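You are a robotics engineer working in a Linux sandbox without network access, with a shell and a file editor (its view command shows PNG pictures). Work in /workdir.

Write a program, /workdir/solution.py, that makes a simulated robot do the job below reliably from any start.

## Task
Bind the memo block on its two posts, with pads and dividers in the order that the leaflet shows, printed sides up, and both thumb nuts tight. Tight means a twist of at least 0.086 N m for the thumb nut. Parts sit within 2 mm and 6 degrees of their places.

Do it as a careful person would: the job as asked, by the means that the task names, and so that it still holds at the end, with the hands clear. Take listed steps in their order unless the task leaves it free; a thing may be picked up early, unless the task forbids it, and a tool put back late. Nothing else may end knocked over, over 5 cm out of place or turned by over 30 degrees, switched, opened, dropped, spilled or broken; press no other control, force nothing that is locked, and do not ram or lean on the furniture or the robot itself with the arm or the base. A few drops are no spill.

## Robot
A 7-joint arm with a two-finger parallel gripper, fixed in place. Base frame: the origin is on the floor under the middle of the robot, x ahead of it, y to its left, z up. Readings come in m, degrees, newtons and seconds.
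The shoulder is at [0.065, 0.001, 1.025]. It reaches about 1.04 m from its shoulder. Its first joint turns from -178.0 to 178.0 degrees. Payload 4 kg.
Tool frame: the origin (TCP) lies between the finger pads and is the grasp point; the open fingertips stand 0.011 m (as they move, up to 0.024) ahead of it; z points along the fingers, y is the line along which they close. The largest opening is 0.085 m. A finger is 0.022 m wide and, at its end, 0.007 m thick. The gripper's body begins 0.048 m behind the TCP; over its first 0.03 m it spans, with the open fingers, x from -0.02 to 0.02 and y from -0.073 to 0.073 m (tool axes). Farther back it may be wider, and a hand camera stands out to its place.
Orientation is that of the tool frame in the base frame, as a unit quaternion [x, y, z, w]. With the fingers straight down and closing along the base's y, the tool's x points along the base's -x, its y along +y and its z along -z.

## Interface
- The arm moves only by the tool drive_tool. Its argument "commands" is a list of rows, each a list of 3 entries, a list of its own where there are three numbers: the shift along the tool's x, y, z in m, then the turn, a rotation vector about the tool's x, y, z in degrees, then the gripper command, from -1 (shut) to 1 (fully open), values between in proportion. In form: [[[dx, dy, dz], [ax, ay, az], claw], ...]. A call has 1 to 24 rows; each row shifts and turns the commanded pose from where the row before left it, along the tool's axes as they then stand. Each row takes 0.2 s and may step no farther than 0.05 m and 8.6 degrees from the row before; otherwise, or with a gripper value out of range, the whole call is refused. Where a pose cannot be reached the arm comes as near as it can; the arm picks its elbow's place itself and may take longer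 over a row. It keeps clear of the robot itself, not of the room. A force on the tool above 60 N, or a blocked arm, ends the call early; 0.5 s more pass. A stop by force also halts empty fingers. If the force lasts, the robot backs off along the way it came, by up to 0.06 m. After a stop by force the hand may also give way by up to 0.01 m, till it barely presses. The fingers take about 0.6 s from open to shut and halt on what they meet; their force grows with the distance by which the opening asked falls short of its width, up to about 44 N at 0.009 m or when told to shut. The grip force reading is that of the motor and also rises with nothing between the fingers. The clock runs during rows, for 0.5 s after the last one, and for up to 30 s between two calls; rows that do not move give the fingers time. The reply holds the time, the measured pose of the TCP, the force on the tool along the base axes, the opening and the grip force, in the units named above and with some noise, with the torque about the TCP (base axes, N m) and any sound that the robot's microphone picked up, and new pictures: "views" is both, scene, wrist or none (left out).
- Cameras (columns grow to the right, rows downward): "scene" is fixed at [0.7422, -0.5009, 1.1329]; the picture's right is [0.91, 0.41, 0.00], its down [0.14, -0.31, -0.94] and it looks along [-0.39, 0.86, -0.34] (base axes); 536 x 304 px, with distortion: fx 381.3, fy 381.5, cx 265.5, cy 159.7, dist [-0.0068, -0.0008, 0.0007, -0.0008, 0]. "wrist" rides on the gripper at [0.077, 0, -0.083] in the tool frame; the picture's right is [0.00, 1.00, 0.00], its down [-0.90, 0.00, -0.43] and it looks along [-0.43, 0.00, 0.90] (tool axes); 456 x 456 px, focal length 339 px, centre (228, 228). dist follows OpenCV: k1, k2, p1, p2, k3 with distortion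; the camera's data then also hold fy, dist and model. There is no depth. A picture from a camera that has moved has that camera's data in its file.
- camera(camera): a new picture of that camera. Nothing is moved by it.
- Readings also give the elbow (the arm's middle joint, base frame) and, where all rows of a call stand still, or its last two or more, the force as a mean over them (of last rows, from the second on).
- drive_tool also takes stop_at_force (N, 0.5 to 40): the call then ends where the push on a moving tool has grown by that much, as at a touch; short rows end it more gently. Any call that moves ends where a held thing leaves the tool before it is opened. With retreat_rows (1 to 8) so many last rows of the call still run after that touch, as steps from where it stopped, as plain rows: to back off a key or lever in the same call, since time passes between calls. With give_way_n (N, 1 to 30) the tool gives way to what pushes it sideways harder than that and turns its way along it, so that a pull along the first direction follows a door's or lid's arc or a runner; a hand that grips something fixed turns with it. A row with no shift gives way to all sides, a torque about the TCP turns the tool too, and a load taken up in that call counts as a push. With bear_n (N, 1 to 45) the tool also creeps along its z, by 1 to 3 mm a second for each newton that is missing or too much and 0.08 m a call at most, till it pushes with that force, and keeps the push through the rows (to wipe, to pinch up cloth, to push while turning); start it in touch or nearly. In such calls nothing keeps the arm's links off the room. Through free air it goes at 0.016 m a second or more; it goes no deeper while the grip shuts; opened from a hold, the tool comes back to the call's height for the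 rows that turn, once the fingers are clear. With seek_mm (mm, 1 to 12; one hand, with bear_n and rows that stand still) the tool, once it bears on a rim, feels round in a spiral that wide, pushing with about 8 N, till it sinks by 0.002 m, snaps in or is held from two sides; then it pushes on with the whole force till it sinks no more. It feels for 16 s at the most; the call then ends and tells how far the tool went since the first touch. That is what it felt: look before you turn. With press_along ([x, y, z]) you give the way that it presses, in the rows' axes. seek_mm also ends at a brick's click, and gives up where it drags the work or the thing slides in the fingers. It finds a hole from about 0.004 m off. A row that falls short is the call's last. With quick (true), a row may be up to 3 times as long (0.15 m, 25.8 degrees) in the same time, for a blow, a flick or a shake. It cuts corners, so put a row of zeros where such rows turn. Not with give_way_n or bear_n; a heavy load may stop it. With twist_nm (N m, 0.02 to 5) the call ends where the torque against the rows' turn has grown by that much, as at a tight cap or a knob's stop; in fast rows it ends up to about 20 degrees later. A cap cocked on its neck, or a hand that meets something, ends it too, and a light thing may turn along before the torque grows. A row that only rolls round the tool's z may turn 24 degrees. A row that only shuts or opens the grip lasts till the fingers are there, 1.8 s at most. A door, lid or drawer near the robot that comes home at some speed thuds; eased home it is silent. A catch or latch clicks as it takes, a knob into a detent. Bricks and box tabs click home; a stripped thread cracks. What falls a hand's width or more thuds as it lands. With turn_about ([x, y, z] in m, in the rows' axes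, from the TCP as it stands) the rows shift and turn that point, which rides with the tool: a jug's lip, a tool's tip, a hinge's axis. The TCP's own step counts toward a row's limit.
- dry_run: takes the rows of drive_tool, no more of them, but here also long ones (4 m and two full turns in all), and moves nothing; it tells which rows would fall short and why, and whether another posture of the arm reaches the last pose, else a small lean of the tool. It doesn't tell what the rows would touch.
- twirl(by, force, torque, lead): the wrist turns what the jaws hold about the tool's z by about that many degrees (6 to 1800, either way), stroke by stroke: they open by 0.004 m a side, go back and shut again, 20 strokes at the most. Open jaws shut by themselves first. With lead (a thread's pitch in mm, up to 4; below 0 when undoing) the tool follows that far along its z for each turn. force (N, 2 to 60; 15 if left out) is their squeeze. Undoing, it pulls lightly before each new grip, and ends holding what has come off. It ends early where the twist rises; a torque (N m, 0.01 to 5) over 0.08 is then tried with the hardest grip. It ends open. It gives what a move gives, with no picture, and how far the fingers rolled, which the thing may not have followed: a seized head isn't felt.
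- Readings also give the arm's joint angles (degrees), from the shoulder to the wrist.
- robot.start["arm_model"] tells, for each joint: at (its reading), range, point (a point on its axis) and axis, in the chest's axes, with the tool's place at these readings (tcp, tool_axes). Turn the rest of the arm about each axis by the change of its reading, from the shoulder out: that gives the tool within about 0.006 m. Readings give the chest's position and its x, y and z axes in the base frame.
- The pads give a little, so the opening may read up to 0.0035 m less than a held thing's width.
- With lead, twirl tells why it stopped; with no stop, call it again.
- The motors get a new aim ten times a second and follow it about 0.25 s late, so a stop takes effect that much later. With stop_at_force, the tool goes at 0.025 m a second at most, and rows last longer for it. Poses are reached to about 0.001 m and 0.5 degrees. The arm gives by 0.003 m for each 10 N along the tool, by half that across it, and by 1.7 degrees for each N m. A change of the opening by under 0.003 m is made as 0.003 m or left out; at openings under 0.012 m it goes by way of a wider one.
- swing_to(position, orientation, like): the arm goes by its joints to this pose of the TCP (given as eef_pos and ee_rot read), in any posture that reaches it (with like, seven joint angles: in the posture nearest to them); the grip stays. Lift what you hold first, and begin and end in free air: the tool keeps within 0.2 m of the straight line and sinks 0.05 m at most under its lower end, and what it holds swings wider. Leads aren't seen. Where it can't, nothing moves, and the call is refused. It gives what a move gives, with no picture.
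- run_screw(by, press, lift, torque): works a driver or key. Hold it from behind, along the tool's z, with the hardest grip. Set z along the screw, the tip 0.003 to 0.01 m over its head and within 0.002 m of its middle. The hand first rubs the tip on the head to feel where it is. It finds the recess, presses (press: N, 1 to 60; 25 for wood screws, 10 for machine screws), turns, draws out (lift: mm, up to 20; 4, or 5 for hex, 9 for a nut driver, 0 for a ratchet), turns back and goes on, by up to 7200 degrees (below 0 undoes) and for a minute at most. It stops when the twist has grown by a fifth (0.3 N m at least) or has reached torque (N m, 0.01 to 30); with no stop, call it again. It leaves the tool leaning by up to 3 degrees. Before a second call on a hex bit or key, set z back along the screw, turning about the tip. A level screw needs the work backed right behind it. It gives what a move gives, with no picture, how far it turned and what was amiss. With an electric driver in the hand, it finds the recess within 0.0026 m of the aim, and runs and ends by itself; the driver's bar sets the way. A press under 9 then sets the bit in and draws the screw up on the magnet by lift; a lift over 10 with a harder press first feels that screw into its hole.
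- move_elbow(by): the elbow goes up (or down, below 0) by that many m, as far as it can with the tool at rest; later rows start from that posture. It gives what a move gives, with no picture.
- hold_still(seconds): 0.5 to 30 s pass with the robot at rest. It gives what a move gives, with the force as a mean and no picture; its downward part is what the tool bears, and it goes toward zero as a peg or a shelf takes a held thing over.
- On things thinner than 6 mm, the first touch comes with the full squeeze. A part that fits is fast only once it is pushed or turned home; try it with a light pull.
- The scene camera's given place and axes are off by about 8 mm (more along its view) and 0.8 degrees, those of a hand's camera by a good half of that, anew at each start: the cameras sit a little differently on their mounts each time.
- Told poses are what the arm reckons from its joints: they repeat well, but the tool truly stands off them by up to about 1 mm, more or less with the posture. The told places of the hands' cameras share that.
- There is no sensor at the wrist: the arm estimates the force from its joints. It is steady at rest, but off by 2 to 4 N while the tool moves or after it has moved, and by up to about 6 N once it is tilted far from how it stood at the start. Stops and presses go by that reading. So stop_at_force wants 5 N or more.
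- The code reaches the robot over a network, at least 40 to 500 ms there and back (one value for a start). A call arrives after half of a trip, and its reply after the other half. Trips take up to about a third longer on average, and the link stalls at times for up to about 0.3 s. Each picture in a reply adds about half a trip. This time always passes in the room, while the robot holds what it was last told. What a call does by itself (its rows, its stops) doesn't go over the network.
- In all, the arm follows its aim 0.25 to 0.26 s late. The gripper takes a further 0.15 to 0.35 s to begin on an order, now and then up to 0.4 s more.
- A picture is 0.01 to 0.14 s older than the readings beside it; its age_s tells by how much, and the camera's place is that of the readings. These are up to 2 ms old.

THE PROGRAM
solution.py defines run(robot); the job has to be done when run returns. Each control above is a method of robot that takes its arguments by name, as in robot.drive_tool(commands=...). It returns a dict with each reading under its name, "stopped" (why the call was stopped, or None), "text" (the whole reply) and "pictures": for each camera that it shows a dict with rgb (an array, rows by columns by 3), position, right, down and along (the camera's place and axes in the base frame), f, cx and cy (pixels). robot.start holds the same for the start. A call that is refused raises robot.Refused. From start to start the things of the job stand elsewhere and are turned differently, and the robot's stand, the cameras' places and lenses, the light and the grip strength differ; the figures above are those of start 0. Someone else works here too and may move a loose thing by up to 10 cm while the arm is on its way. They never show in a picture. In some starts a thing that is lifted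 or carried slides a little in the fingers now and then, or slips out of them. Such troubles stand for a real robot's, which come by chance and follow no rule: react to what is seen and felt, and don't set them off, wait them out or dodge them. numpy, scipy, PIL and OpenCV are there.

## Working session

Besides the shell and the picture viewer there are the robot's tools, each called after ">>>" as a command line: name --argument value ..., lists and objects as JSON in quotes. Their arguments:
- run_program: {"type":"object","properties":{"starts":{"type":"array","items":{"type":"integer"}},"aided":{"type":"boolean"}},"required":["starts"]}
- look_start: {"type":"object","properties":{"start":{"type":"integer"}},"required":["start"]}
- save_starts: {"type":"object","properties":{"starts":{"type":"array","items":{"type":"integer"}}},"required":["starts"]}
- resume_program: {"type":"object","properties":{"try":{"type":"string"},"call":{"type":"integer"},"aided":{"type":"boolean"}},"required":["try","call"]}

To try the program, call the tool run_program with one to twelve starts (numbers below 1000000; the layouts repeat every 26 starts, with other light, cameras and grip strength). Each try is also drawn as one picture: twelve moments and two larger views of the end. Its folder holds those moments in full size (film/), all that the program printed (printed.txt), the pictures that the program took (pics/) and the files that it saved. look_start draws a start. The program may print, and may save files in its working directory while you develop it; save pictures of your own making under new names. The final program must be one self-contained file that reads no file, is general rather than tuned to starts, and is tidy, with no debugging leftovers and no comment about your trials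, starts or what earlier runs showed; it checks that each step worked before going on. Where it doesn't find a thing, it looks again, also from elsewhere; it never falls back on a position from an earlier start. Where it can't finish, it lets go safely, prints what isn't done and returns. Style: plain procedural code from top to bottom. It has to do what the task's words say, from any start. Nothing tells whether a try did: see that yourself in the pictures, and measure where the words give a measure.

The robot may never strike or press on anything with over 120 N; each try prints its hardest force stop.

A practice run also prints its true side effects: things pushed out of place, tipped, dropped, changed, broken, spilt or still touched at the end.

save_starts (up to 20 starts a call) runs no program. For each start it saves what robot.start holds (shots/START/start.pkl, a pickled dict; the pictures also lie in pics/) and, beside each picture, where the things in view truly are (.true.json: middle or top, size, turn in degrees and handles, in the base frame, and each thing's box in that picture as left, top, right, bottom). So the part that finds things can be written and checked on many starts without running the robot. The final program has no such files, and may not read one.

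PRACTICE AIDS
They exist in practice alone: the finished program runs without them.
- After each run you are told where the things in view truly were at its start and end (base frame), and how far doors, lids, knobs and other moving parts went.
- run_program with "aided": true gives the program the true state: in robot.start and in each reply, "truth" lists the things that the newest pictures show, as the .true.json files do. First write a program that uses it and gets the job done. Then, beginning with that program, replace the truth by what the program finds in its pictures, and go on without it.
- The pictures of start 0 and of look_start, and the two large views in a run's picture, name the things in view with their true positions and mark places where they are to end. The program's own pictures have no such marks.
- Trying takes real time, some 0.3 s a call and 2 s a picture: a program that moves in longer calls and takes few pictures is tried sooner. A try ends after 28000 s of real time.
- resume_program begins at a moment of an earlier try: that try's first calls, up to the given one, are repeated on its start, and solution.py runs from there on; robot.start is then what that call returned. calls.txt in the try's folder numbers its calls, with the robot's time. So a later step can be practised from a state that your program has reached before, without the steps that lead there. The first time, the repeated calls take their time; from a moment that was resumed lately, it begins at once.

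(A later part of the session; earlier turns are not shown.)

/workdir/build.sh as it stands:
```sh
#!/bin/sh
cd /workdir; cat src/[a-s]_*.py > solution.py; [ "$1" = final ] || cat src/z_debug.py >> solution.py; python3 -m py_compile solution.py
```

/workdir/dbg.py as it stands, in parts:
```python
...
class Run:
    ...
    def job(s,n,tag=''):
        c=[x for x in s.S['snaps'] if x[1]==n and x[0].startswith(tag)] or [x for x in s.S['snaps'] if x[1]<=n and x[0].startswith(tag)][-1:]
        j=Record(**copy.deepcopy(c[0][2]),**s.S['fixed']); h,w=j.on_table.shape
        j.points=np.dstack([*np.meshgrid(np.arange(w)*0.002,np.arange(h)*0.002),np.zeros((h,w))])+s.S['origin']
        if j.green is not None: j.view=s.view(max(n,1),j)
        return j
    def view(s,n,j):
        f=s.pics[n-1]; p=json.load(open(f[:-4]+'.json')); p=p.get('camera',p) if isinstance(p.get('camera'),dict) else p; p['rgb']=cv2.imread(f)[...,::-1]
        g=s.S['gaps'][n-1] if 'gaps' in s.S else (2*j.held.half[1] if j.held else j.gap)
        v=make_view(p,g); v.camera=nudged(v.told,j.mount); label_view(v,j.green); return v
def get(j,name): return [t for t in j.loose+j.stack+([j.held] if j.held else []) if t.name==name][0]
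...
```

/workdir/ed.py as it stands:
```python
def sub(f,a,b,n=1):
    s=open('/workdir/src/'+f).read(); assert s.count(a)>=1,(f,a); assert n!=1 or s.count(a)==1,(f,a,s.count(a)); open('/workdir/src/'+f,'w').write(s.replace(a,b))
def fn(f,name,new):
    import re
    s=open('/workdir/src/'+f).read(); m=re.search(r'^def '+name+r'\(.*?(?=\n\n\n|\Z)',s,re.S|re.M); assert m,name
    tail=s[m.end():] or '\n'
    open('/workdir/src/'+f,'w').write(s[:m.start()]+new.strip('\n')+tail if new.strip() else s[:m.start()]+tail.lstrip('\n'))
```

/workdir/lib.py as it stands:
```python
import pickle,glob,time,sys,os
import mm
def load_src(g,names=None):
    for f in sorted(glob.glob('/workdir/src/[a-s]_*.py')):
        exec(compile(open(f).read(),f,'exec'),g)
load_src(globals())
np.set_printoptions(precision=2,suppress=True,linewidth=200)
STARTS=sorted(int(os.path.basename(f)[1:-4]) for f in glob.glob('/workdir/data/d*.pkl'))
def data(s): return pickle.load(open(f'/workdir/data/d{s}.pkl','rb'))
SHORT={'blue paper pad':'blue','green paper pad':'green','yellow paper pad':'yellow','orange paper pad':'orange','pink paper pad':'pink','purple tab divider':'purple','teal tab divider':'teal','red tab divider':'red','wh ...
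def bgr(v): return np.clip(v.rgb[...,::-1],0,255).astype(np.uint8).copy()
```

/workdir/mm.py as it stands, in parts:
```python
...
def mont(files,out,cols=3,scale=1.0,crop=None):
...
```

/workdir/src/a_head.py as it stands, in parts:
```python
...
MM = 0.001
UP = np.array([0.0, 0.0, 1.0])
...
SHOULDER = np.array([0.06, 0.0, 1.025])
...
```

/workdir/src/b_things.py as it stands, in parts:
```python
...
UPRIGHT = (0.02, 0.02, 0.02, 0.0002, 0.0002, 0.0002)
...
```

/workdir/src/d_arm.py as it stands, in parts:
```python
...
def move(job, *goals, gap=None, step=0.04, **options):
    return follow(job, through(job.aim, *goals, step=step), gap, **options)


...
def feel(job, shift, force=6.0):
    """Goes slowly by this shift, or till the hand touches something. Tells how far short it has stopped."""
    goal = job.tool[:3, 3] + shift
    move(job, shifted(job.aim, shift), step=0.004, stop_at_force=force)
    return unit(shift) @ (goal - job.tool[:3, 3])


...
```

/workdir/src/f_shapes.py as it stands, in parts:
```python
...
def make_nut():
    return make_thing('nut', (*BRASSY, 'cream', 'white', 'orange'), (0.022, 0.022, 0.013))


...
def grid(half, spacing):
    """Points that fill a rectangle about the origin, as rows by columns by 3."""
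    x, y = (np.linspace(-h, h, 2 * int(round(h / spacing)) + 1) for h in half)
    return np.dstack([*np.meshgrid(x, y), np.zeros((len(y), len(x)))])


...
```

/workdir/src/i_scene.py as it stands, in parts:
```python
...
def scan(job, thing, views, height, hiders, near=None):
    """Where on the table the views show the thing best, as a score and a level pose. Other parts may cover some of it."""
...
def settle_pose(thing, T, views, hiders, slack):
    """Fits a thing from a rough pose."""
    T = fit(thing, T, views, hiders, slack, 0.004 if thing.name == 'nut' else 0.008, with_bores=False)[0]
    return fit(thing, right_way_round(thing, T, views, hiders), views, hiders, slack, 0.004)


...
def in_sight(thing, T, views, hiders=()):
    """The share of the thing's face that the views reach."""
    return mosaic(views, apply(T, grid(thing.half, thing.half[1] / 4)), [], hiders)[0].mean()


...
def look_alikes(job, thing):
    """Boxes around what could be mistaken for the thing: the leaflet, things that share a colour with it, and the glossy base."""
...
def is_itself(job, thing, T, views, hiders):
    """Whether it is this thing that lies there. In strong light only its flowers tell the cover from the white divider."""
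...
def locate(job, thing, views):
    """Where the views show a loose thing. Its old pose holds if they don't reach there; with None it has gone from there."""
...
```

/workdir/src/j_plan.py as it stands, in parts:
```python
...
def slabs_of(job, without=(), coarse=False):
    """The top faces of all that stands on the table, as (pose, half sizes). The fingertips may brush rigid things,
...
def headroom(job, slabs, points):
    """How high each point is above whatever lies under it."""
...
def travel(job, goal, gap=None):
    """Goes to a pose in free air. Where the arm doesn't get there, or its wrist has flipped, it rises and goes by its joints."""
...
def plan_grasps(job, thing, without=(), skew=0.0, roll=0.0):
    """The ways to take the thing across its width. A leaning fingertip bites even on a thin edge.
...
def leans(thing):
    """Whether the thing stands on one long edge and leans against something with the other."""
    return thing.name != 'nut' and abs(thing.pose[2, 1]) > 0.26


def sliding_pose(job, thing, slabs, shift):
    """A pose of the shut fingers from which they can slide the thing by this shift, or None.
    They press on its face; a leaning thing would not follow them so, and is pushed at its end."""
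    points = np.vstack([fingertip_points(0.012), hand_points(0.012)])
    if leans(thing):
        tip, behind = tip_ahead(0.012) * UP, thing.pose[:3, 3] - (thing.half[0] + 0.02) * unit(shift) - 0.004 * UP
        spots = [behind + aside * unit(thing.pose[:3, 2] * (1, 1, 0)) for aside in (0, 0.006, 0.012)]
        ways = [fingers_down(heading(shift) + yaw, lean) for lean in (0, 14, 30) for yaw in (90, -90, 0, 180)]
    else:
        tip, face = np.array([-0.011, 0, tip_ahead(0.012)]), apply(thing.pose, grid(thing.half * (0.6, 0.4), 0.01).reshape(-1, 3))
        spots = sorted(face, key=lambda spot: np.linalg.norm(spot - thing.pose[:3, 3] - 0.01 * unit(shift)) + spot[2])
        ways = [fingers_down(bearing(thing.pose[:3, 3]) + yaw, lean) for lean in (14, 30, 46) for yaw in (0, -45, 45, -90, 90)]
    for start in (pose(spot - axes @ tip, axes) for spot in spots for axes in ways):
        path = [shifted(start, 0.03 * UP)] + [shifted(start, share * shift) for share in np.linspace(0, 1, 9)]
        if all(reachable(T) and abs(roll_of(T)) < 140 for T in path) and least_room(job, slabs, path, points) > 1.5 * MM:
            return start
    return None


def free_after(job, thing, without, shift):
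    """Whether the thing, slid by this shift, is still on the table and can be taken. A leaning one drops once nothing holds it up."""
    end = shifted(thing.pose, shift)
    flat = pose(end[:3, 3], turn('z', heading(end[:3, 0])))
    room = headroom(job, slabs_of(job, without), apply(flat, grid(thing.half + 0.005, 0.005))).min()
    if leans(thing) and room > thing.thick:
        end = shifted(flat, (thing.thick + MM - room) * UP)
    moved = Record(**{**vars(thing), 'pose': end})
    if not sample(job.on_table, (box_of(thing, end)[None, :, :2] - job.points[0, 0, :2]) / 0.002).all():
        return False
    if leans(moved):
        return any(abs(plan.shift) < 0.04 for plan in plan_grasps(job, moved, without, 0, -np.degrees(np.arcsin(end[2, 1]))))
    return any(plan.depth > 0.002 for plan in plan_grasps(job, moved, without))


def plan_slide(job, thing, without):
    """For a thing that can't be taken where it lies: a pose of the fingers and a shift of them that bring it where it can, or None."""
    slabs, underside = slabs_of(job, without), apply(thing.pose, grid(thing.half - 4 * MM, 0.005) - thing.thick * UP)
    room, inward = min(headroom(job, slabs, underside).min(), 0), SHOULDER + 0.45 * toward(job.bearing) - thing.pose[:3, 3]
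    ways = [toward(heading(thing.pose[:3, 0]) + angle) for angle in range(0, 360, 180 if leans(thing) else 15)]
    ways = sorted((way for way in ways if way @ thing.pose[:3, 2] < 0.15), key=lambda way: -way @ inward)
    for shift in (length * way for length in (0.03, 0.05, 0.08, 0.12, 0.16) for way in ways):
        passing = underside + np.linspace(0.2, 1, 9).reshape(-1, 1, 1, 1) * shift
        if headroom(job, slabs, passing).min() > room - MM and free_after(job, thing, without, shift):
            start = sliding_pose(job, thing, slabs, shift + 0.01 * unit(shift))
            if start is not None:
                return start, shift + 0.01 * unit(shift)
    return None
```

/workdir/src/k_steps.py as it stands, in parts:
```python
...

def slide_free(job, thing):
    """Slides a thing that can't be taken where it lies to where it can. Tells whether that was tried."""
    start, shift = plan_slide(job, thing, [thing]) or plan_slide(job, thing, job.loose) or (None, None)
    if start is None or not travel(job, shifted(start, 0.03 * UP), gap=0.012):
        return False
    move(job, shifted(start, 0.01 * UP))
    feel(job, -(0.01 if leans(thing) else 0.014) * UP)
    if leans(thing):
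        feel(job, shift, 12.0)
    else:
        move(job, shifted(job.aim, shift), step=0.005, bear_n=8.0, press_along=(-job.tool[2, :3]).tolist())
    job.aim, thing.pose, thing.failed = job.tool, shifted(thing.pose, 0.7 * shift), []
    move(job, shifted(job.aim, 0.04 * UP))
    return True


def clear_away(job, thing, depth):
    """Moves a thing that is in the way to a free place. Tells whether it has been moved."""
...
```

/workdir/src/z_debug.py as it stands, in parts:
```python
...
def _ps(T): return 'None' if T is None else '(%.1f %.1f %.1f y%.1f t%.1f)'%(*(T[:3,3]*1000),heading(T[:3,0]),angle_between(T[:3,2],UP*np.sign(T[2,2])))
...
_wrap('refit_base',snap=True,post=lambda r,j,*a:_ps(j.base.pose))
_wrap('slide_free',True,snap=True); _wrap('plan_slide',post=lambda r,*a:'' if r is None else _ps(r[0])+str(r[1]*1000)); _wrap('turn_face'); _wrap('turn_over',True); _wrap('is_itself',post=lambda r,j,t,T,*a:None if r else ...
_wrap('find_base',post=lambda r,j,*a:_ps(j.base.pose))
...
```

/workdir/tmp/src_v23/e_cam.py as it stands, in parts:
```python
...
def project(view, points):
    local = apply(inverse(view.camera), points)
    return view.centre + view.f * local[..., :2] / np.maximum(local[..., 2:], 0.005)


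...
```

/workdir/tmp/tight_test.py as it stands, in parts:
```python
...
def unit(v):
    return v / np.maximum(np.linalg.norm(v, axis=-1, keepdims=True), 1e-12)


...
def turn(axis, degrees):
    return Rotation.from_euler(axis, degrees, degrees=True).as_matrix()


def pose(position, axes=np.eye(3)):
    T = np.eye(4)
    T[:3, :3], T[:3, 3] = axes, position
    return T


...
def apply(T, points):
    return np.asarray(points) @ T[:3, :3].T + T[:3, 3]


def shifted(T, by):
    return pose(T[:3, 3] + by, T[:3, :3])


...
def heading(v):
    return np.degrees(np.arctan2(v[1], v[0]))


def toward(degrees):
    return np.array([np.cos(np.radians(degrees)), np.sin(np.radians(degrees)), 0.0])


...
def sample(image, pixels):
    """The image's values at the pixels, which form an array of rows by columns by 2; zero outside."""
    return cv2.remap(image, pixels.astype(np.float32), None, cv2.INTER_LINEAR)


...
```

View /workdir/tmp/m.png

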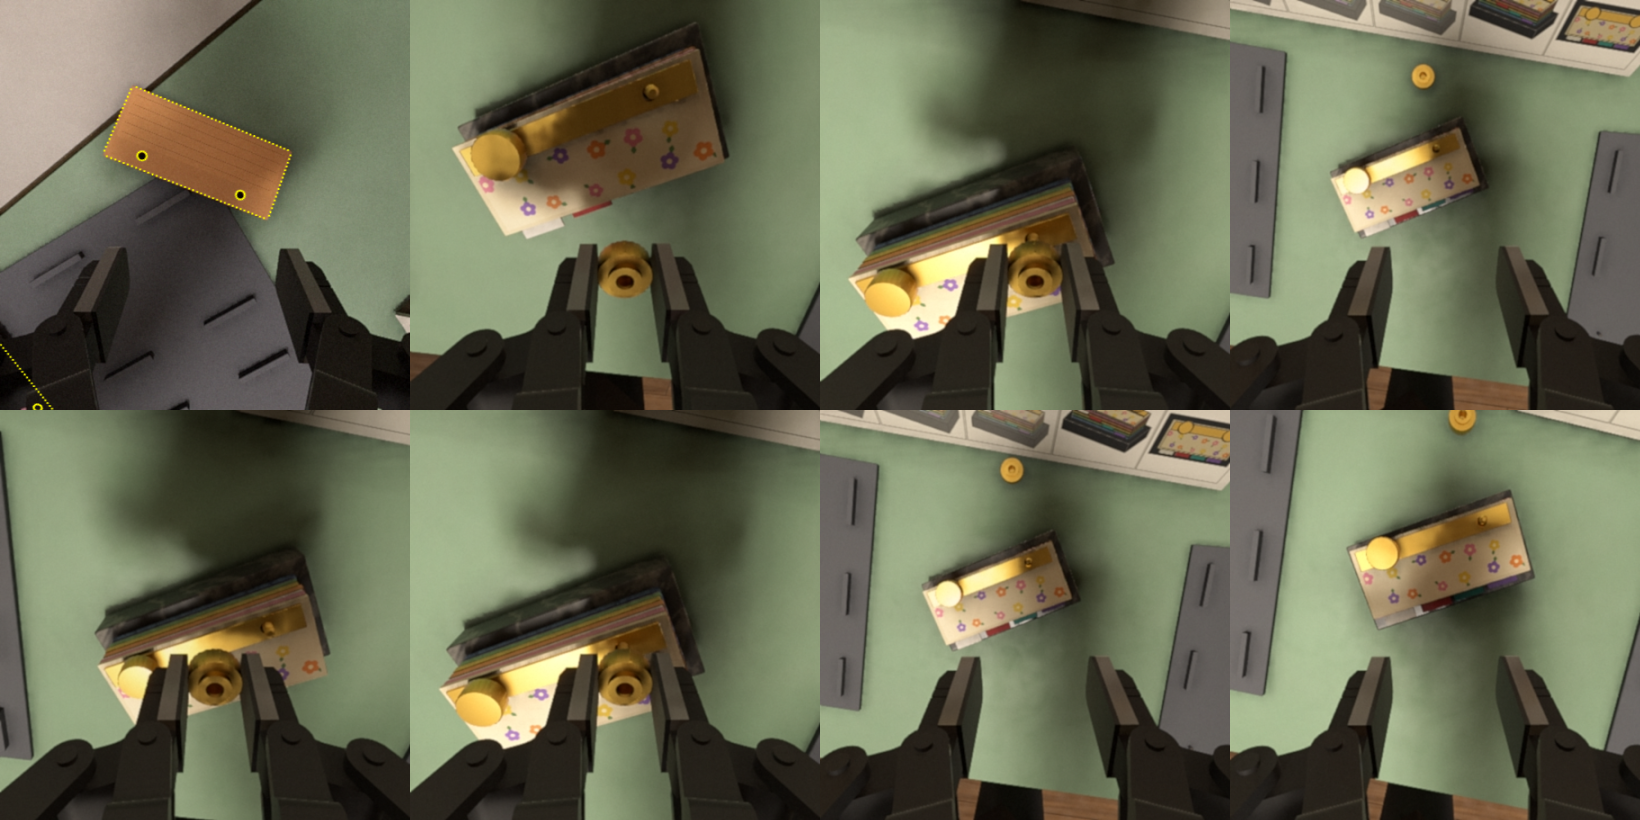

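```bash
cd /workdir && cat src/f_shapes.py src/g_see.py src/h_find.py; grep -n "^def " src/c_geom.py src/e_cam.py | cut -d: -f3; python3 - <<'P'
from dbg import *
import mm
r=Run('039_start133'); ims=[]
for n,(x,y,s) in ((105,(238,298,50)),(106,(78,320,50)),(104,(238,298,50)),(96,(238,298,50))):
    im=cv2.imread(r.pics[n-1]); ims.append(cv2.resize(im[y-s:y+s,x-s:x+s],(400,400),interpolation=cv2.INTER_CUBIC))
for n in (99,100,102,103):
    j=r.job(n); v=r.view(n,j); t=[t for t in j.loose+[j.held] if t is not None and t.name=='nut'][0]
    c={99:(252.9,391.9),100:(252.9,391.9)}.get(n,(298.4,377.3)); x,y=project(v,np.array([[c[0]/1000,c[1]/1000,.75]]))[0].astype(int); s=50
    ims.append(cv2.resize(bgr(v)[y-s:y+s,x-s:x+s],(400,400),interpolation=cv2.INTER_CUBIC))
mm.mont(ims,'tmp/m.png',4,1)
P
```

```text
# ---------------------------------------------------------------- the things of the job

def straight_rim(start, end, spacing):
    """Points along an edge that has the thing on its left, and their outward normals."""
    start, end = np.array([*start, 0.0]), np.array([*end, 0.0])
    count = max(2, int(np.linalg.norm(end - start) / spacing))
    points = start + np.linspace(0, 1, count + 2)[1:-1, None] * (end - start)
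    return np.c_[points, np.tile(unit(np.cross(end - start, UP)), (count, 1))]


def round_rim(middle, radius, count, outward):
    spokes = np.array([toward(a) for a in np.arange(count) * 360 / count])
    return np.c_[np.array([*middle, 0.0]) + radius * spokes, spokes * outward]


def make_thing(name, colours, size, holes=(), bore=0.0031, tab=None):
    """A flat thing. Its pose is that of the middle of its top face; x is its length, and holes lie toward +y."""
    x, y = size[0] / 2, size[1] / 2
    bulge = [] if tab is None else [(tab - 0.012, -y), (tab - 0.012, -y - 0.008), (tab + 0.012, -y - 0.008), (tab + 0.012, -y)]
    corners = [(-x, -y), *bulge, (x, -y), (x, y), (-x, y)]
    rim = [straight_rim(a, b, x / 20) for a, b in zip(corners, corners[1:] + corners[:1])]
    if name == 'nut':
        rim = [round_rim((0, 0), x - 0.5 * MM, 48, 1)]
    shades = PALE if name in ('white', 'cover', 'strip', 'nut', 'base') else ()
    return Record(name=name, colours=[LABELS.index(c) for c in colours], shades=[LABELS.index(c) for c in shades],
                  half=np.array([x, y]), thick=size[2], tab=tab, holes=np.array([(*h, 0.0) for h in holes]), rim=np.vstack(rim),
                  bores=np.vstack([np.zeros((0, 6))] + [round_rim(h, bore, 16, -1) for h in holes]),
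                  pose=None, last_seen=None, upside_down=False, failed=[])


def make_parts():
    """The flat parts that go on the posts, by name."""
    holes = [(-POST_X, HOLE_Y), (POST_X, HOLE_Y)]
    parts = [make_thing(colour, [colour] + ['brass'] * (colour == 'yellow'), (0.12, 0.052, 0.004), holes) for colour in PADS]
    parts += [make_thing(colour, [colour] + ['glare'] * (colour == 'white'), (0.12, 0.052, 0.002), holes, tab=tab)
              for colour, tab in TAB_MIDDLES.items()]
    parts += [make_thing('cover', ['cream', 'glare'], (0.12, 0.052, 0.0024), holes),
              make_thing('strip', BRASSY, (0.112, 0.014, 0.002), [(-POST_X, 0), (POST_X, 0)], bore=0.0033)]
    return {part.name: part for part in parts}


def make_nut():
    return make_thing('nut', (*BRASSY, 'cream', 'white', 'orange'), (0.022, 0.022, 0.013))


def turn_face(thing):
    """Notes that the thing's other face is up, and so its tab toward the other end."""
    thing.upside_down, thing.rim, thing.tab = not thing.upside_down, thing.rim * (-1, 1, 1, -1, 1, 1), thing.tab and -thing.tab


def grid(half, spacing):
    """Points that fill a rectangle about the origin, as rows by columns by 3."""
    x, y = (np.linspace(-h, h, 2 * int(round(h / spacing)) + 1) for h in half)
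    return np.dstack([*np.meshgrid(x, y), np.zeros((len(y), len(x)))])


def corners_of(low, high):
    return np.array([(x, y, z) for x in (low[0], high[0]) for y in (low[1], high[1]) for z in (low[2], high[2])])


def box_of(thing, T):
    below = thing.half + [0, 0.008 * (thing.tab is not None)]
    return apply(T, corners_of([*-below, -thing.thick], [*thing.half, 0]))


def finger_boxes(gap):
    """The corners of the boxes that hold the fingers, in the tool's axes."""
    tip, inner = tip_ahead(gap), gap / 2
    boxes = [corners_of((-0.011, inner, tip - 0.038), (0.011, inner + 0.007, tip)),
             corners_of((-0.011, inner + 0.007, tip - 0.045), (0.011, inner + 0.018, tip - 0.014)),
             corners_of((-0.018, inner, tip - 0.075), (0.018, inner + 0.028, tip - 0.044))]
    return boxes + [box * [1, -1, 1] for box in boxes]


# ---------------------------------------------------------------- colours

def log_colours(view):
    levels = np.log(cv2.GaussianBlur(view.rgb, (0, 0), 0.7) + 6)
    return np.dstack([levels[..., 0] - levels[..., 1], levels[..., 2] - levels[..., 1], levels[..., 1]])


def table_colour(views):
    """The green of the table in this light: the commonest greenish colour of the views."""
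    pixels = np.vstack([log_colours(view)[::4, ::4].reshape(-1, 3) for view in views])
    pixels = pixels[(pixels[:, 0] < -0.04) & (pixels[:, 1] < -0.04) & (pixels[:, 2] > 4.0)]
    colour = np.median(pixels, axis=0)
    return np.median(pixels[np.linalg.norm(pixels[:, :2] - colour[:2], axis=1) < 0.06], axis=0)


def label_view(view, table):
    """Gives each pixel its odds of showing each colour. An overexposed channel may stand for more light than it shows."""
    red, blue, level = np.moveaxis(log_colours(view) - table.astype(np.float32), 2, 0)
    over = np.moveaxis(view.rgb - np.maximum(cv2.blur(view.rgb, (5, 5)).max(axis=(0, 1)), 225), 2, 0)
    glare = np.clip((np.median(over, axis=0) + 12) / 8, 0, 1) * np.clip((view.rgb.min(axis=2) - 180) / 30, 0, 1)
    trust = 1 - 0.8 * np.clip((over + 20) / 10, 0, 1) * np.clip((-over.min(axis=0) - 10) / 10, 0, 1)
    spread, odds = 0.036 + 0.02 * np.clip(-level, 0, 2), []
    for name, shades in COLOURS.items():
        reds, blues, levels = np.array(shades, np.float32).T
        misses = np.array([np.interp(level, levels, reds) - red, 0 * level, np.interp(level, levels, blues) - blue], np.float32)
        brighter = -np.sum(misses * trust ** 2, axis=0) / np.sum(trust ** 2, axis=0)
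        misses = np.minimum(misses + brighter, (misses + brighter) * trust)
        off = np.hypot(misses[0] - misses[1], misses[2] - misses[1])
        off = off / spread / (1 + 1.2 * np.hypot(reds[2] - 0.1, blues[2] - 0.05) * (name not in ('green', 'blue')))
        lit = level + np.maximum(brighter, 0) * (1 - trust[1])
        beyond = (lit - np.clip(lit, levels[0], levels[-1])) / 0.12
        odds.append((1 + (off ** 2 + beyond ** 2) / 6) ** -4)
    odds = np.array(odds) / (np.sum(odds, axis=0) + 0.004)
    glare *= 1 - odds[LABELS.index('pink')] - odds[LABELS.index('blue')]
    view.odds = np.round(np.concatenate([odds, glare[None]]) * 255).astype(np.uint8)


def odds_of(view, colours):
    return np.minimum(view.odds[colours].sum(axis=0, dtype=np.float32) / 255, 1)


def clear_of(view, boxes):
    """A mask of the pixels that neither the fingers nor these boxes hide. With None for the boxes, nothing is hidden."""
    mask = np.ones(view.rgb.shape[:2], np.uint8)
    for box in [] if boxes is None else [*(apply(view.tool, b) for b in finger_boxes(view.gap)), *boxes]:
        depths = apply(inverse(view.camera), box)[:, 2] - 0.01
        cuts = [a + (b - a) * p / (p - q) for a, p in zip(box, depths) for b, q in zip(box, depths) if p > 0 > q]
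        front = np.array([*box[depths > 0], *cuts])
        if len(front) > 2:
            cv2.fillConvexPoly(mask, cv2.convexHull(np.round(project(view, front)).astype(np.int32)), 0)
    return mask.astype(np.float32)


# ---------------------------------------------------------------- finding things in pictures

def mosaic(views, points, layers, hiders=()):
    """What the views show at these points: the mean of each layer (a picture made from a view), and where any view reaches."""
    sums, weights = np.zeros((len(layers), *points.shape[:2]), np.float32), np.zeros(points.shape[:2], np.float32)
    for view in views:
        pixels = project(view, points)
        weight = sample(clear_of(view, hiders), pixels)
        for total, layer in zip(sums, layers):
            total += weight * sample(layer(view), pixels)
        weights += weight
    return (*(sums / np.maximum(weights, 1e-3)), weights > 0.5)


def stencils(thing, yaw, step, margin):
    """The thing's face and a band around it, as they lie at this yaw."""
    points = grid([np.ceil((np.hypot(*thing.half) + margin) / step) * step] * 2, step) @ turn('z', yaw)
    outside = (abs(points[..., :2]) - thing.half).max(axis=2)
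    if thing.name == 'nut':
        outside = np.linalg.norm(points, axis=2) - thing.half[0]
    face, band = outside < -step / 4, (outside > step) & (outside < margin)
    return (face / face.sum()).astype(np.float32), (band / band.sum()).astype(np.float32)


def search(thing, points, face_score, band_score, yaws=None):
    """Slides the thing's outline over a mosaic of points; gives the best score and its pose."""
    step = points[0, 1, 0] - points[0, 0, 0]
    if yaws is None:
        yaws = [0] if thing.name == 'nut' else np.arange(0, 180, min(5, np.degrees(3 * step / thing.half[0])))
    found = []
    for yaw in yaws:
        face, band = stencils(thing, yaw, step, max(0.009, 4 * step))
        score = (cv2.filter2D(face_score, -1, face, borderType=cv2.BORDER_CONSTANT)
                 + cv2.filter2D(band_score, -1, band, borderType=cv2.BORDER_CONSTANT))
        at = np.unravel_index(np.argmax(score), score.shape)
        found.append((float(score[at]), pose(points[at], turn('z', yaw))))
    return max(found, key=lambda entry: entry[0])


def edge_matches(thing, T, view, own, clear, reach, with_bores):
    """Looks across the thing's outline for the nearest edges at which its colour ends."""
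    rim = np.vstack([thing.rim, thing.bores]) if with_bores else thing.rim
    points, normals = rim[:, :3].copy(), rim[:, 3:]
    side_shows = np.sum(normals * (apply(inverse(T), view.camera[:3, 3]) - points), axis=1) > 0
    top = project(view, apply(T, points))
    points[side_shows, 2] -= thing.thick * (thing.name not in ('nut', 'base'))
    pixels = project(view, apply(T, points))
    along = unit(project(view, apply(T, points + np.cross(UP, normals) * MM)) - pixels)
    across = along[:, ::-1] * [-1, 1]
    offsets = np.arange(-reach - 3, reach + 3.1, 0.5)
    lines = pixels[:, None] + offsets[:, None] * across[:, None]
    colours = sum(sample(view.rgb, lines + k * along[:, None]) for k in (-1, 0, 1)) / 3
    slope = np.linalg.norm(colours[:, 2:] - colours[:, :-2], axis=2)
    slope = np.pad(slope, ((0, 0), (1, 1)), mode='edge')
    inside = sample(own, lines)
    inner, outer = (inside[:, :-12] + inside[:, 2:-10]) / 2, np.minimum(inside[:, 12:], inside[:, 10:-2])
    peak = (slope[:, 6:-6] >= slope[:, 5:-7]) & (slope[:, 6:-6] >= slope[:, 7:-5])
    score = peak * slope[:, 6:-6] * (0.1 + inner) * (1.25 - outer) / (1 + (offsets[6:-6] / reach) ** 2)
    rows, at = np.arange(len(points)), np.argmax(score, axis=1)
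    before, middle, after = (slope[rows, at + 6 + k] for k in (-1, 0, 1))
    offset = offsets[at + 6] + 0.25 * (before - after) / np.minimum(before - 2 * middle + after, -1e-6)
    visible = sample(clear, lines[:, [0, len(offsets) // 2, -1]]).min(axis=1) > 0.99
    good = visible & (score[rows, at] > 3) & (inner[rows, at] > 0.2)
    side = np.abs(np.sum((pixels - top) * across, axis=1))
    weight = np.minimum(score[rows, at] / 12, 1) / (1 + np.minimum(side, 2))
    target = np.sum(pixels * across, axis=1) + offset
    return Record(view=view, points=points[good], across=across[good], target=target[good], weight=weight[good],
                  visible=visible.sum())


def fit(thing, T, views, hiders=(), slack=FREE, first_miss=0.008, with_bores=True):
    """Moves a pose till the thing's outline lies on the edges in the views; slack is how far it may be off, in its own axes.
    Gives the pose and the share of the outline in sight that lies on edges."""
    looks = [(view, np.maximum(odds_of(view, thing.colours), 0.4 * odds_of(view, thing.shades)), clear_of(view, hiders)) for view in views]
    step, share = np.zeros(6), 0.0
    for miss in (first_miss, first_miss / 2, first_miss / 4, 0, 0):
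        matches = []
        for view, own, clear in looks:
            reach = np.clip(round(miss * view.f / np.linalg.norm(view.camera[:3, 3] - T[:3, 3])), 2, 30)
            matches.append(edge_matches(thing, nudged(T, step), view, own, clear, reach, with_bores and miss < 0.003))

        def errors(step):
            moved = nudged(T, step)
            return [np.sum(project(m.view, apply(moved, m.points)) * m.across, axis=1) - m.target for m in matches]

        weights = np.concatenate([m.weight for m in matches])
        if len(weights) < 8:
            return T, 0.0
        for _ in range(4):
            error = np.concatenate(errors(step))
            slopes = np.array([np.concatenate(errors(step + d)) - error for d in np.eye(6) * 1e-5]).T / 1e-5
            trust = weights ** 2 / (1 + (error / (0.5 + 250 * miss)) ** 2)
            prior = np.diag(1 / np.square(slack))
            step = step - np.linalg.solve(slopes.T @ (trust[:, None] * slopes) + prior, slopes.T @ (trust * error) + prior @ step)
        share = np.sum(abs(np.concatenate(errors(step))) < 1.2) / max(sum(m.visible for m in matches), len(thing.rim) / 3)
    return nudged(T, step), float(share)


def half_turned(T):
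    return T @ pose(np.zeros(3), turn('z', 180))


def tab_share(thing, T, middle, views, hiders):
    """How much of a tab with its middle there would be of the thing's colours."""
    tab = grid((0.009, 0.002), 0.002) + [middle, -thing.half[1] - 0.005, 0]
    return mosaic(views, apply(T, tab), [lambda v: odds_of(v, thing.colours)], hiders)[0].mean()


def hole_evidence(thing, T, views, hiders=()):
    """How clearly the holes, and the tab if there is one, show where this pose has them."""
    spots = np.array([np.vstack([hole + round_rim((0, 0), radius, 12, 1)[:, :3] for radius in (0.001, 0.006)]) for hole in thing.holes])
    level, own, seen = mosaic(views, apply(T, spots), [lambda v: np.log(v.rgb.sum(axis=2) + 20),
                                                       lambda v: odds_of(v, thing.colours + thing.shades)], hiders)
    contrast = np.abs(np.median(level[:, 12:], axis=1) - level[:, :12].mean(axis=1)).clip(0, 0.4)
    evidence = np.sum(contrast * own[:, 12:].mean(axis=1) * seen.all(axis=1))
    return evidence if thing.tab is None else evidence + 0.4 * tab_share(thing, T, thing.tab, views, hiders)


def face_share(thing, T, views, colours, hiders=(), extent=0.72):
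    """The share of the thing's face in sight that has these colours."""
    shows, seen = mosaic(views, apply(T, grid(thing.half * extent, thing.half[1] / 8)), [lambda v: odds_of(v, colours)], hiders)
    return float(shows[seen].mean()) if seen.mean() > 0.1 else 0.0


def flowers_on(T, views, hiders):
    """For each third of a sheet that is in sight: whether it is speckled with colours, as the cover's printed side is."""
    layers = [lambda view, k=k: log_colours(view)[..., k].copy() for k in (0, 1)]
    *tints, seen = mosaic(views, apply(T, grid((0.056, 0.022), MM)), layers, hiders)
    speckle = np.hypot(*(cv2.GaussianBlur(tint, (0, 0), 1) - cv2.GaussianBlur(tint, (0, 0), 3) for tint in tints))
    seen = cv2.erode(seen.astype(np.uint8), np.ones((13, 13))) > 0
    least = 0.0024 / min(np.linalg.norm(view.camera[:3, 3] - T[:3, 3]) for view in views)
    return [np.percentile(third[shown], 70) > least for third, shown in zip(np.array_split(speckle, 3, 1), np.array_split(seen, 3, 1))
            if shown.mean() > 0.4]


def lines_on(T, view):
    """How much darker than the paper a pad is where its ruled lines would be."""
    points = grid((0.052, 0.024), 0.0004)
    level, seen = mosaic([view], apply(T, points), [lambda v: np.log(v.rgb + 10).sum(axis=2)])
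    dip, seen = (level[:-8] + level[8:]) / 2 - level[4:-4], seen[:-8] & seen[8:]
    profile = np.sum(dip.clip(-0.5, 0.5) * seen, axis=1) / np.maximum(seen.sum(axis=1), 1)
    return max(np.median(np.interp(way * RULED_LINES + shift, points[4:-4, 0, 1], profile))
               for way in (-1, 1) for shift in np.linspace(-0.0012, 0.0012, 13))


def outline_scores(view, T, outline, shifts, clear):
    """How well an outline (points and their normals) lies on edges in the view, for each shift from the pose T."""
    points, normals = outline[:, :3], outline[:, 3:]
    along = unit(project(view, apply(T, points + np.cross(UP, normals) * MM)) - project(view, apply(T, points)))
    pixels, across = project(view, apply(T, points + shifts.reshape(-1, 1, 3))), 0.7 * along[:, ::-1] * [-1, 1]
    slope = np.linalg.norm(sample(view.rgb, pixels + across) - sample(view.rgb, pixels - across), axis=2)
    return np.mean(np.sqrt(slope) * sample(clear, pixels), axis=1).reshape(shifts.shape[:2])


def post_outline(view, tip, length):
    """The outline that the upper end of a post has in the view, in the axes of its tip."""
    away = heading(apply(inverse(tip), view.camera[:3, 3])) + 180
    spots = [(0.0017, 0, angle) for angle in range(0, 360, 45)] + [(0.0025, 0.001, away + angle) for angle in range(-80, 81, 10)]
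    spots += [(0.0025, down, away + angle) for angle in (-90, 90) for down in np.linspace(0.001, length - 0.001, 10)]
    return np.array([(*(radius * toward(angle) - down * UP), *toward(angle)) for radius, down, angle in spots])
def unit(v)
def wrap(degrees)
def turn(axis, degrees)
def pose(position, axes=np.eye(3))
def inverse(T)
def apply(T, points)
def shifted(T, by)
def nudged(T, step)
def heading(v)
def toward(degrees)
def bearing(point)
def angle_between(a, b)
def fingers_down(yaw, lean=0.0)
def yaw_of(T)
def wrist_of(T)
def roll_of(T)
def bend_of(T)
def reachable(T, leeway=0.0)
def tip_ahead(gap)
def make_view(picture, gap)
def project(view, points)
def rays(camera, view, pixels)
def sample(image, pixels)
def crossing(pair, mount)
def shared_spots(views)
def find_fingertips(views)
def fit_mount(views, pairs, level_pairs=(), level=0.0)
```

View /workdir/tmp/m.png

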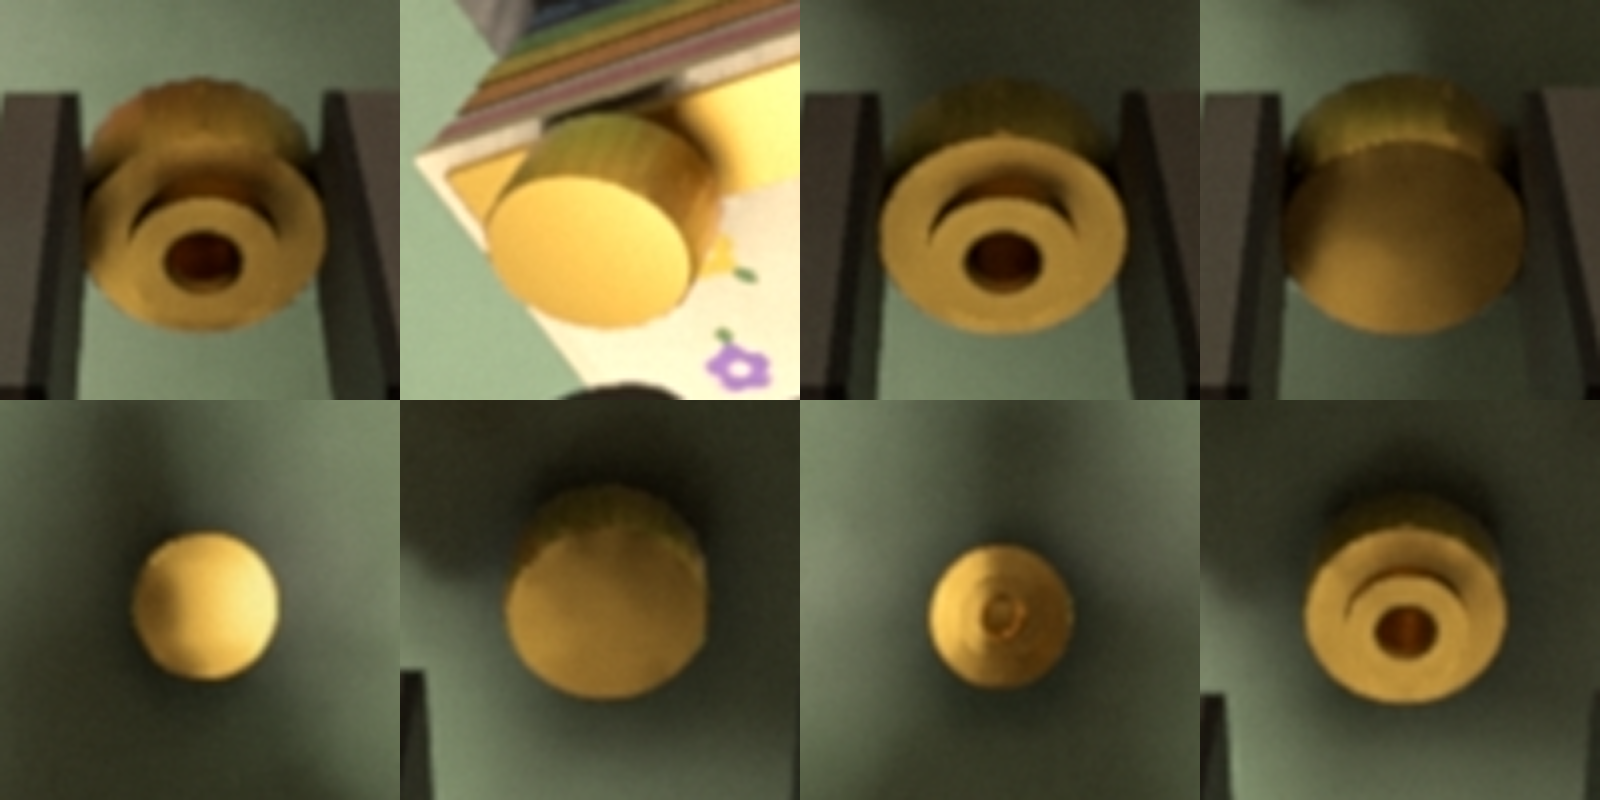

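```bash
cd /workdir && python3 - <<'P'
from ed import *
f='j_plan.py'
sub(f,'def sliding_pose(job, thing, slabs, shift):','def sliding_pose(job, thing, slabs, shift, pushing):')
sub(f,'''slide the thing by this shift, or None.
    They press on its face; a leaning thing would not follow them so, and is pushed at its end."""''','''push the thing at its end, or else drag it by its face, or None."""''')
sub(f,'''    if leans(thing):
        tip, behind''','''    if pushing:
        tip, behind''')
sub(f,'def plan_slide(job, thing, without):','def plan_slide(job, thing, without, pushing):')
sub(f,'180 if leans(thing) else 15','180 if pushing else 15')
sub(f,'shift + 0.01 * unit(shift))\n            if start is not None:\n                return start, shift + 0.01 * unit(shift)','shift + 0.01 * unit(shift), pushing)\n            if start is not None:\n                return Record(start=start, shift=shift + 0.01 * unit(shift), pushing=pushing)')
f='k_steps.py'
fn(f,'slide_free','''def slide_free(job, thing):
    """Slides a thing that can't be taken where it lies to where it can. Tells whether that was tried.
    Fingers slip on a steeply leaning face, so a leaning thing is pushed if there is room for that."""
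    plans = (plan_slide(job, thing, without, pushing) for without in ([thing], job.loose) for pushing in [True] * leans(thing) + [False])
    plan = next(filter(None, plans), None)
    if plan is None or not travel(job, shifted(plan.start, 0.03 * UP), gap=0.012):
        return False
    move(job, shifted(plan.start, 0.01 * UP))
    feel(job, -(0.01 if plan.pushing else 0.014) * UP)
    if plan.pushing:
        feel(job, plan.shift, 12.0)
    else:
        move(job, shifted(job.aim, plan.shift), step=0.005, bear_n=8.0, press_along=(-job.tool[2, :3]).tolist())
    job.aim, thing.pose, thing.failed = job.tool, shifted(thing.pose, 0.7 * plan.shift), []
    move(job, shifted(job.aim, 0.04 * UP))
    return True
''')
sub('j_plan.py',"return thing.name != 'nut' and abs(thing.pose[2, 1]) > 0.26","return thing.name != 'nut' and bool(abs(thing.pose[2, 1]) > 0.26)")
sub('z_debug.py',"_ps(r[0])+str(r[1]*1000)","_ps(r.start)+str(r.shift*1000)+str(r.pushing)")
P
./build.sh && python3 - <<'P'
from dbg import *
import time
r=Run('039_start144')
for n in (59,60):
    j=r.job(n,'slide_free'); t=get(j,'orange')
    for push in (True,False):
        t0=time.time(); p=plan_slide(j,t,[t],push); print(push,p and (p.start.round(3)[:3,2:].T,p.shift.round(3)),time.time()-t0)
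r=Run('039_start133')
for n in (107,113):
    j=r.job(n-1); v=r.view(n,j); t=make_nut(); j.held=None; j.loose=[t]
    hid=look_alikes(j,t); s,T=scan(j,t,[v],j.table_z+.014,hid); print(n,s,T[:3,3],in_sight(t,T,[v],hid))
    T2,sh=settle_pose(t,T,[v],hid,UPRIGHT); print(T2[:3,3],sh,is_itself(j,t,T2,[v],hid), locate(j,t,[v]))
P
```

```text
True None 0.09051632881164551
False None 0.332416296005249
True None 0.09108400344848633
False None 0.3290739059448242
107 0.9551006555557251 [0.43 0.53 0.75] 1.0
[0.43 0.53 0.76] 1.0 True [[ 1.    0.    0.    0.43]
 [-0.    1.    0.    0.53]
 [-0.   -0.    1.    0.76]
 [ 0.    0.    0.    1.  ]]
113 0.8387319445610046 [0.43 0.55 0.75] 0.8765432098765432
[0.43 0.55 0.76] 1.0 True None
```

```bash
cd /workdir && python3 - <<'P'
from dbg import *
import time
r=Run('039_start144')
j=r.job(59,'slide_free'); t=get(j,'orange'); slabs=slabs_of(j,[t])
underside=apply(t.pose, grid(t.half - 4 * MM, 0.005) - t.thick * UP); room=min(headroom(j, slabs, underside).min(), 0); print('room',room)
for ang in range(0,360,15):
    way=toward(heading(t.pose[:3,0])+ang); row=[]
    for L in (0.03,0.05,0.08,0.12,0.16):
        sh=L*way; passing=underside + np.linspace(0.2, 1, 9).reshape(-1, 1, 1, 1) * sh
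        row.append('%d%d%d%d'%(headroom(j, slabs, passing).min() > room - MM, free_after(j,t,[t],sh), sliding_pose(j,t,slabs,sh+0.01*way,False) is not None, bool(plan_grasps(j,Record(**{**vars(t),'pose':shifted(t.pose,sh)})))))
    print(ang,round(heading(way)),round(way@t.pose[:3,2],2),row)
P
```

```text
room 0
0 166 0.0 ['1010', '1010', '1010', '1010', '1010']
15 -179 -0.07 ['0010', '0010', '0010', '0010', '0010']
30 -164 -0.14 ['0010', '0010', '0010', '0010', '0010']
45 -149 -0.2 ['0010', '0010', '0010', '0010', '0010']
60 -134 -0.24 ['0010', '0010', '0010', '0010', '0010']
75 -119 -0.27 ['0010', '0010', '0010', '0010', '0010']
90 -104 -0.28 ['0010', '0010', '0010', '0010', '0010']
105 -89 -0.27 ['0010', '0010', '0010', '0010', '0010']
120 -74 -0.24 ['0010', '0010', '0010', '0010', '0000']
135 -59 -0.2 ['0010', '0010', '0010', '0010', '0010']
150 -44 -0.14 ['0010', '0010', '0010', '0010', '0010']
165 -29 -0.08 ['0010', '0010', '0010', '0010', '0010']
180 -14 -0.0 ['1010', '1010', '1010', '1010', '0010']
195 1 0.07 ['1010', '1010', '1010', '1010', '1010']
210 16 0.14 ['1010', '1010', '1010', '1010', '1000']
225 31 0.2 ['1010', '1010', '1010', '1000', '1000']
240 46 0.24 ['1010', '1010', '1000', '1000', '1000']
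255 61 0.27 ['1010', '1010', '1000', '1000', '1000']
270 76 0.28 ['1010', '1010', '1000', '1000', '1000']
285 91 0.27 ['1010', '1010', '1000', '1000', '1000']
300 106 0.24 ['1010', '1010', '1010', '1000', '1000']
315 121 0.2 ['1010', '1010', '1010', '1000', '1000']
330 136 0.14 ['1010', '1010', '1010', '1010', '1010']
345 151 0.08 ['1010', '1010', '1010', '1010', '1010']
```

```bash
cd /workdir && python3 - <<'P'
from ed import *
f='j_plan.py'
fn(f,'free_after','''def free_after(job, thing, without, shift):
    """Whether the thing can be taken once it is slid by this shift. A leaning one drops when nothing holds it up any more."""
    end = shifted(thing.pose, shift)
    flat = pose(end[:3, 3], turn('z', heading(end[:3, 0])))
    room = headroom(job, slabs_of(job, without), apply(flat, grid(thing.half + 0.005, 0.005))).min()
    if leans(thing) and room > thing.thick:
        end = shifted(flat, (thing.thick + MM - room) * UP)
    return any(plan.depth > 0.002 for plan in plan_grasps(job, Record(**{**vars(thing), 'pose': end}), without))


def open_shifts(job, thing, slabs, inward, spacing):
    """The shifts by which the thing could slide without meeting anything or leaving the table, short and inward ones first."""
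    underside = apply(thing.pose, grid(thing.half - 4 * MM, 0.005) - thing.thick * UP)
    room, spots = min(headroom(job, slabs, underside).min(), 0), underside[..., :2] - job.points[0, 0, :2]
    ways = [toward(heading(thing.pose[:3, 0]) + angle) for angle in range(0, 360, spacing)]
    ways = sorted((way for way in ways if way @ thing.pose[:3, 2] < 0.15), key=lambda way: -way @ inward)
    return [shift for shift in (length * way for length in (0.03, 0.05, 0.08, 0.12, 0.16) for way in ways)
            if sample(job.on_table, (spots + shift[:2]) / 0.002).all()
            and headroom(job, slabs, underside + np.linspace(0.2, 1, 9).reshape(-1, 1, 1, 1) * shift).min() > room - MM]
''')
fn(f,'plan_slide','''def plan_slide(job, thing):
    """A slide that brings a thing to where it can be taken, or else nearer to the middle of the table, or None.
    Fingers slip on a steeply leaning face, so a leaning thing is pushed if there is room for that."""
    inward = SHOULDER + 0.45 * toward(job.bearing) - thing.pose[:3, 3]
    for pushing in [True] * leans(thing) + [False]:
        for without, to_free in (([thing], True), (job.loose, True), ([thing], False)):
            slabs = slabs_of(job, without)
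            shifts = open_shifts(job, thing, slabs, inward, 180 if pushing else 15)
            for shift in shifts if to_free else sorted(shifts, key=lambda shift: np.linalg.norm(inward - shift)):
                if not to_free or free_after(job, thing, without, shift):
                    start = sliding_pose(job, thing, slabs, shift + 0.01 * unit(shift), pushing)
                    if start is not None:
                        return Record(start=start, shift=shift + 0.01 * unit(shift), pushing=pushing)
    return None
''')
sub(f,"for lean in (0, 14, 30) for yaw in (90, -90, 0, 180)]","for lean in (0, 14, 30, 46) for yaw in (90, -90, 0, 180)]")
f='k_steps.py'
sub(f,'''Tells whether that was tried.
    Fingers slip on a steeply leaning face, so a leaning thing is pushed if there is room for that."""
    plans = (plan_slide(job, thing, without, pushing) for without in ([thing], job.loose) for pushing in [True] * leans(thing) + [False])
    plan = next(filter(None, plans), None)
''','''Tells whether that was tried."""
    plan = plan_slide(job, thing)
''')
P
./build.sh && python3 - <<'P'
from dbg import *
import time
for run,n,name in (('039_start144',59,'orange'),('037_start132',2,'red'),('037_start132',4,'red'),('038_start132',7,'red')):
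    j=Run(run).job(n,'slide_free'); t=get(j,name)
    t0=time.time(); p=plan_slide(j,t); print(p and (p.start.round(3)[:3,2:].T,p.shift.round(3),p.pushing),time.time()-t0)
P
python3 resume.py 039_start144 58 pick_up 1
```

```text
(array([[ 0.12,  0.48, -0.87],
       [ 0.23,  0.79,  0.77]]), array([ 0.13, -0.03,  0.  ]), True) 0.18275046348571777
(array([[ 0.  ,  0.  , -1.  ],
       [ 0.37,  0.43,  0.77]]), array([-0.01, -0.04,  0.  ]), True) 0.38361430168151855
(array([[ 0.  ,  0.  , -1.  ],
       [ 0.37,  0.44,  0.77]]), array([-0.02, -0.04,  0.  ]), True) 0.3791327476501465
(array([[ 0.24,  0.04, -0.97],
       [ 0.33,  0.36,  0.77]]), array([-0.03, -0.03,  0.  ]), False) 0.14441156387329102
039_start144 call ['290', '408.3', 's', 'drive_tool']
```

>>> resume_program --try "039_start144" --call 290

```text
start 144: the program ran to its end; ended at 525 s after 75 calls; force stops 0; side effects: none; picture: runs/040_start144/film.png
truly, at the start (base frame, m): memo block base middle [0.593, 0.428, 0.773], turned -46.0 degrees; blue paper pad middle [0.467, 0.487, 0.742], turned 50.0 degrees; purple tab divider middle [0.764, 0.283, 0.754], turned -46.0 degrees; green paper pad middle [0.151, 0.643, 0.753], turned -126.0 degrees; teal tab divider middle [0.407, 0.575, 0.754], turned -52.0 degrees; yellow paper pad middle [0.523, 0.305, 0.742], turned 38.0 degrees; red tab divider middle [0.261, 0.461, 0.759], turned -52.0 degrees; orange paper pad middle [0.309, 0.773, 0.749], turned 166.0 degrees; white tab divider middle [0.869, 0.175, 0.754], turned -46.0 degrees; pink paper pad middle [0.22, 0.469, 0.754], turned -141.0 degrees; floral memo cover middle [0.749, 0.03, 0.756], turned -145.0 degrees; brass binding strip middle [0.74, 0.05, 0.754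], turned -46.0 degrees; thumb nut middle [0.376, 0.389, 0.746], turned -116.0 degrees; thumb nut middle [0.617, 0.07, 0.746], turned 85.0 degrees
truly, at the end (base frame, m): memo block base middle [0.593, 0.428, 0.773], turned -46.0 degrees; blue paper pad middle [0.594, 0.43, 0.768], turned -46.0 degrees; purple tab divider middle [0.591, 0.427, 0.771], turned -46.0 degrees; green paper pad middle [0.594, 0.43, 0.774], turned -46.0 degrees; teal tab divider middle [0.591, 0.427, 0.777], turned -46.0 degrees; yellow paper pad middle [0.593, 0.429, 0.78], turned -46.0 degrees; red tab divider middle [0.591, 0.426, 0.783], turned -46.0 degrees; orange paper pad middle [0.594, 0.429, 0.786], turned -46.0 degrees; white tab divider middle [0.869, 0.175, 0.754], turned -46.0 degrees; pink paper pad middle [0.173, 0.582, 0.755], turned -52.0 degrees; floral memo cover middle [0.749, 0.03, 0.756], turned -145.0 degrees; brass binding strip middle [0.74, 0.05, 0.754], turned -46.0 degrees; thumb nut middle [0.376, 0.389, 0.746], turned -116.0 degrees; thumb nut middle [0.617, 0.07, 0.746], turned 85.0 degrees
stack 7 nuts 0 views 14 cpu 7
```

```bash
cd /workdir && ./build.sh && cut -c1-200 runs/040_start144/log.txt | head -50
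```

```text
  409 v1   pick_up orange True
  415 v2    best_grasp orange -> None (309.3 774.5 750.5 y165.6 t16.2) sh1.00
  415 v2    slide_free orange
  415 v2     plan_slide orange ->  (231.7 794.3 767.3 y75.6 t30.0)[125.93 -32.26   0.  ]True
  423 v2     feel  -> -0.60m  z767.8
  431 v2     feel  -> 1.43m  z766.5
  432 v2    slide_free -> True 
  432 v2   pick_up -> False gap11.5 F0
  432 v2   pick_up orange True
  435 v3   pick_up -> False gap11.5 F0
  435 v3   pick_up orange True
  437 v4    best_grasp orange -> plan(skew20/0 spin180 lean46 shift0 depth5.0 cost8.2 roll-58 INDIRECT) (430.6 769.6 744.3 y179.5 t0.0) sh0.97
  442 v5    best_grasp orange -> plan(skew20/0 spin180 lean46 shift0 depth5.0 cost8.2 roll-58 INDIRECT) (430.7 769.6 744.3 y179.5 t0.0) sh0.98
  450 v5    feel  -> -0.64m  z759.7
  455 v6    refit_held  -> 2.61m (-4.8 2.3 21.9 y-154.7 t46.2) gap55.9 F20 sh0.28 0.83
  455 v6   pick_up -> True gap55.9 F20
  455 v6   set_down
  455 v6    best_grasp orange -> plan(spin180 lean14 shift0 depth5.5 cost0.9 roll70 direct) (265.4 464.5 757.3 y-51.9 t0.0) sh0.98
  455 v6    parking_pose orange -> (274.5 455.6 776.0 y146.2 t46.2) 
  468 v7    refit_held  -> 0.00m (-4.8 2.3 21.9 y-154.7 t46.2) gap55.9 F20 sh0.85 0.84
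  471 v7    feel  -> 5.61m touch z776.2
  474 v7   set_down -> None 
  474 v7   pick_up orange True
  479 v8    best_grasp orange -> plan(spin180 lean14 shift0 depth5.5 cost0.9 roll70 direct) (265.2 464.9 757.3 y-51.7 t0.0) sh1.00
  482 v9    best_grasp orange -> plan(spin180 lean14 shift0 depth5.5 cost0.9 roll70 direct) (265.1 464.8 757.3 y-51.7 t0.0) sh0.97
  490 v9    feel  -> -0.66m  z773.8
  494 v10   refit_held  -> 0.30m (-5.0 0.0 15.8 y-180.0 t13.9) gap52.2 F21 sh0.81 0.82
  494 v10  pick_up -> True gap52.2 F21
  494 v10  thread_on
  494 v10   hover_over_posts
  494 v10    sighting_pose (593.7 430.6 833.3 y134.3 t13.9) -> (603.3 356.2 837.3 y134.3 t13.9) [ 60. -45.   4.]
  503 v11    refit_held  -> 0.00m (-5.0 0.0 15.8 y-180.0 t13.9) gap52.2 F21 sh0.88 0.89
  503 v11    refit_base  -> True (592.9 428.3 766.3 y-45.9 t0.0)
  506 v12    refit_held  -> 0.00m (-5.0 0.0 15.8 y-180.0 t13.9) gap52.2 F21 sh0.90 0.90
  506 v12   hover_over_posts -> (593.6 430.4 833.3 y134.2 t13.9) 
  513 v12   ease_down (593.6 430.4 833.3 y134.2 t13.9) -> 10.38m of 10.5 miss [ 0.26 -0.58  0.34 -0.5 ] F[-1.2, 0.6, 0.5]
  514 v13   refit_held  -> 0.00m (-5.0 0.0 15.8 y-180.0 t13.9) gap52.2 F21 sh0.88 0.89
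  522 v14   is_seated orange -> [True True] flat1.00 free1.00 off0.4 shows0.97 tilt0.2 dz0.2 base (592.8 428.5 766.3 y-46.0 t0.0)
  522 v14  thread_on -> True 
```

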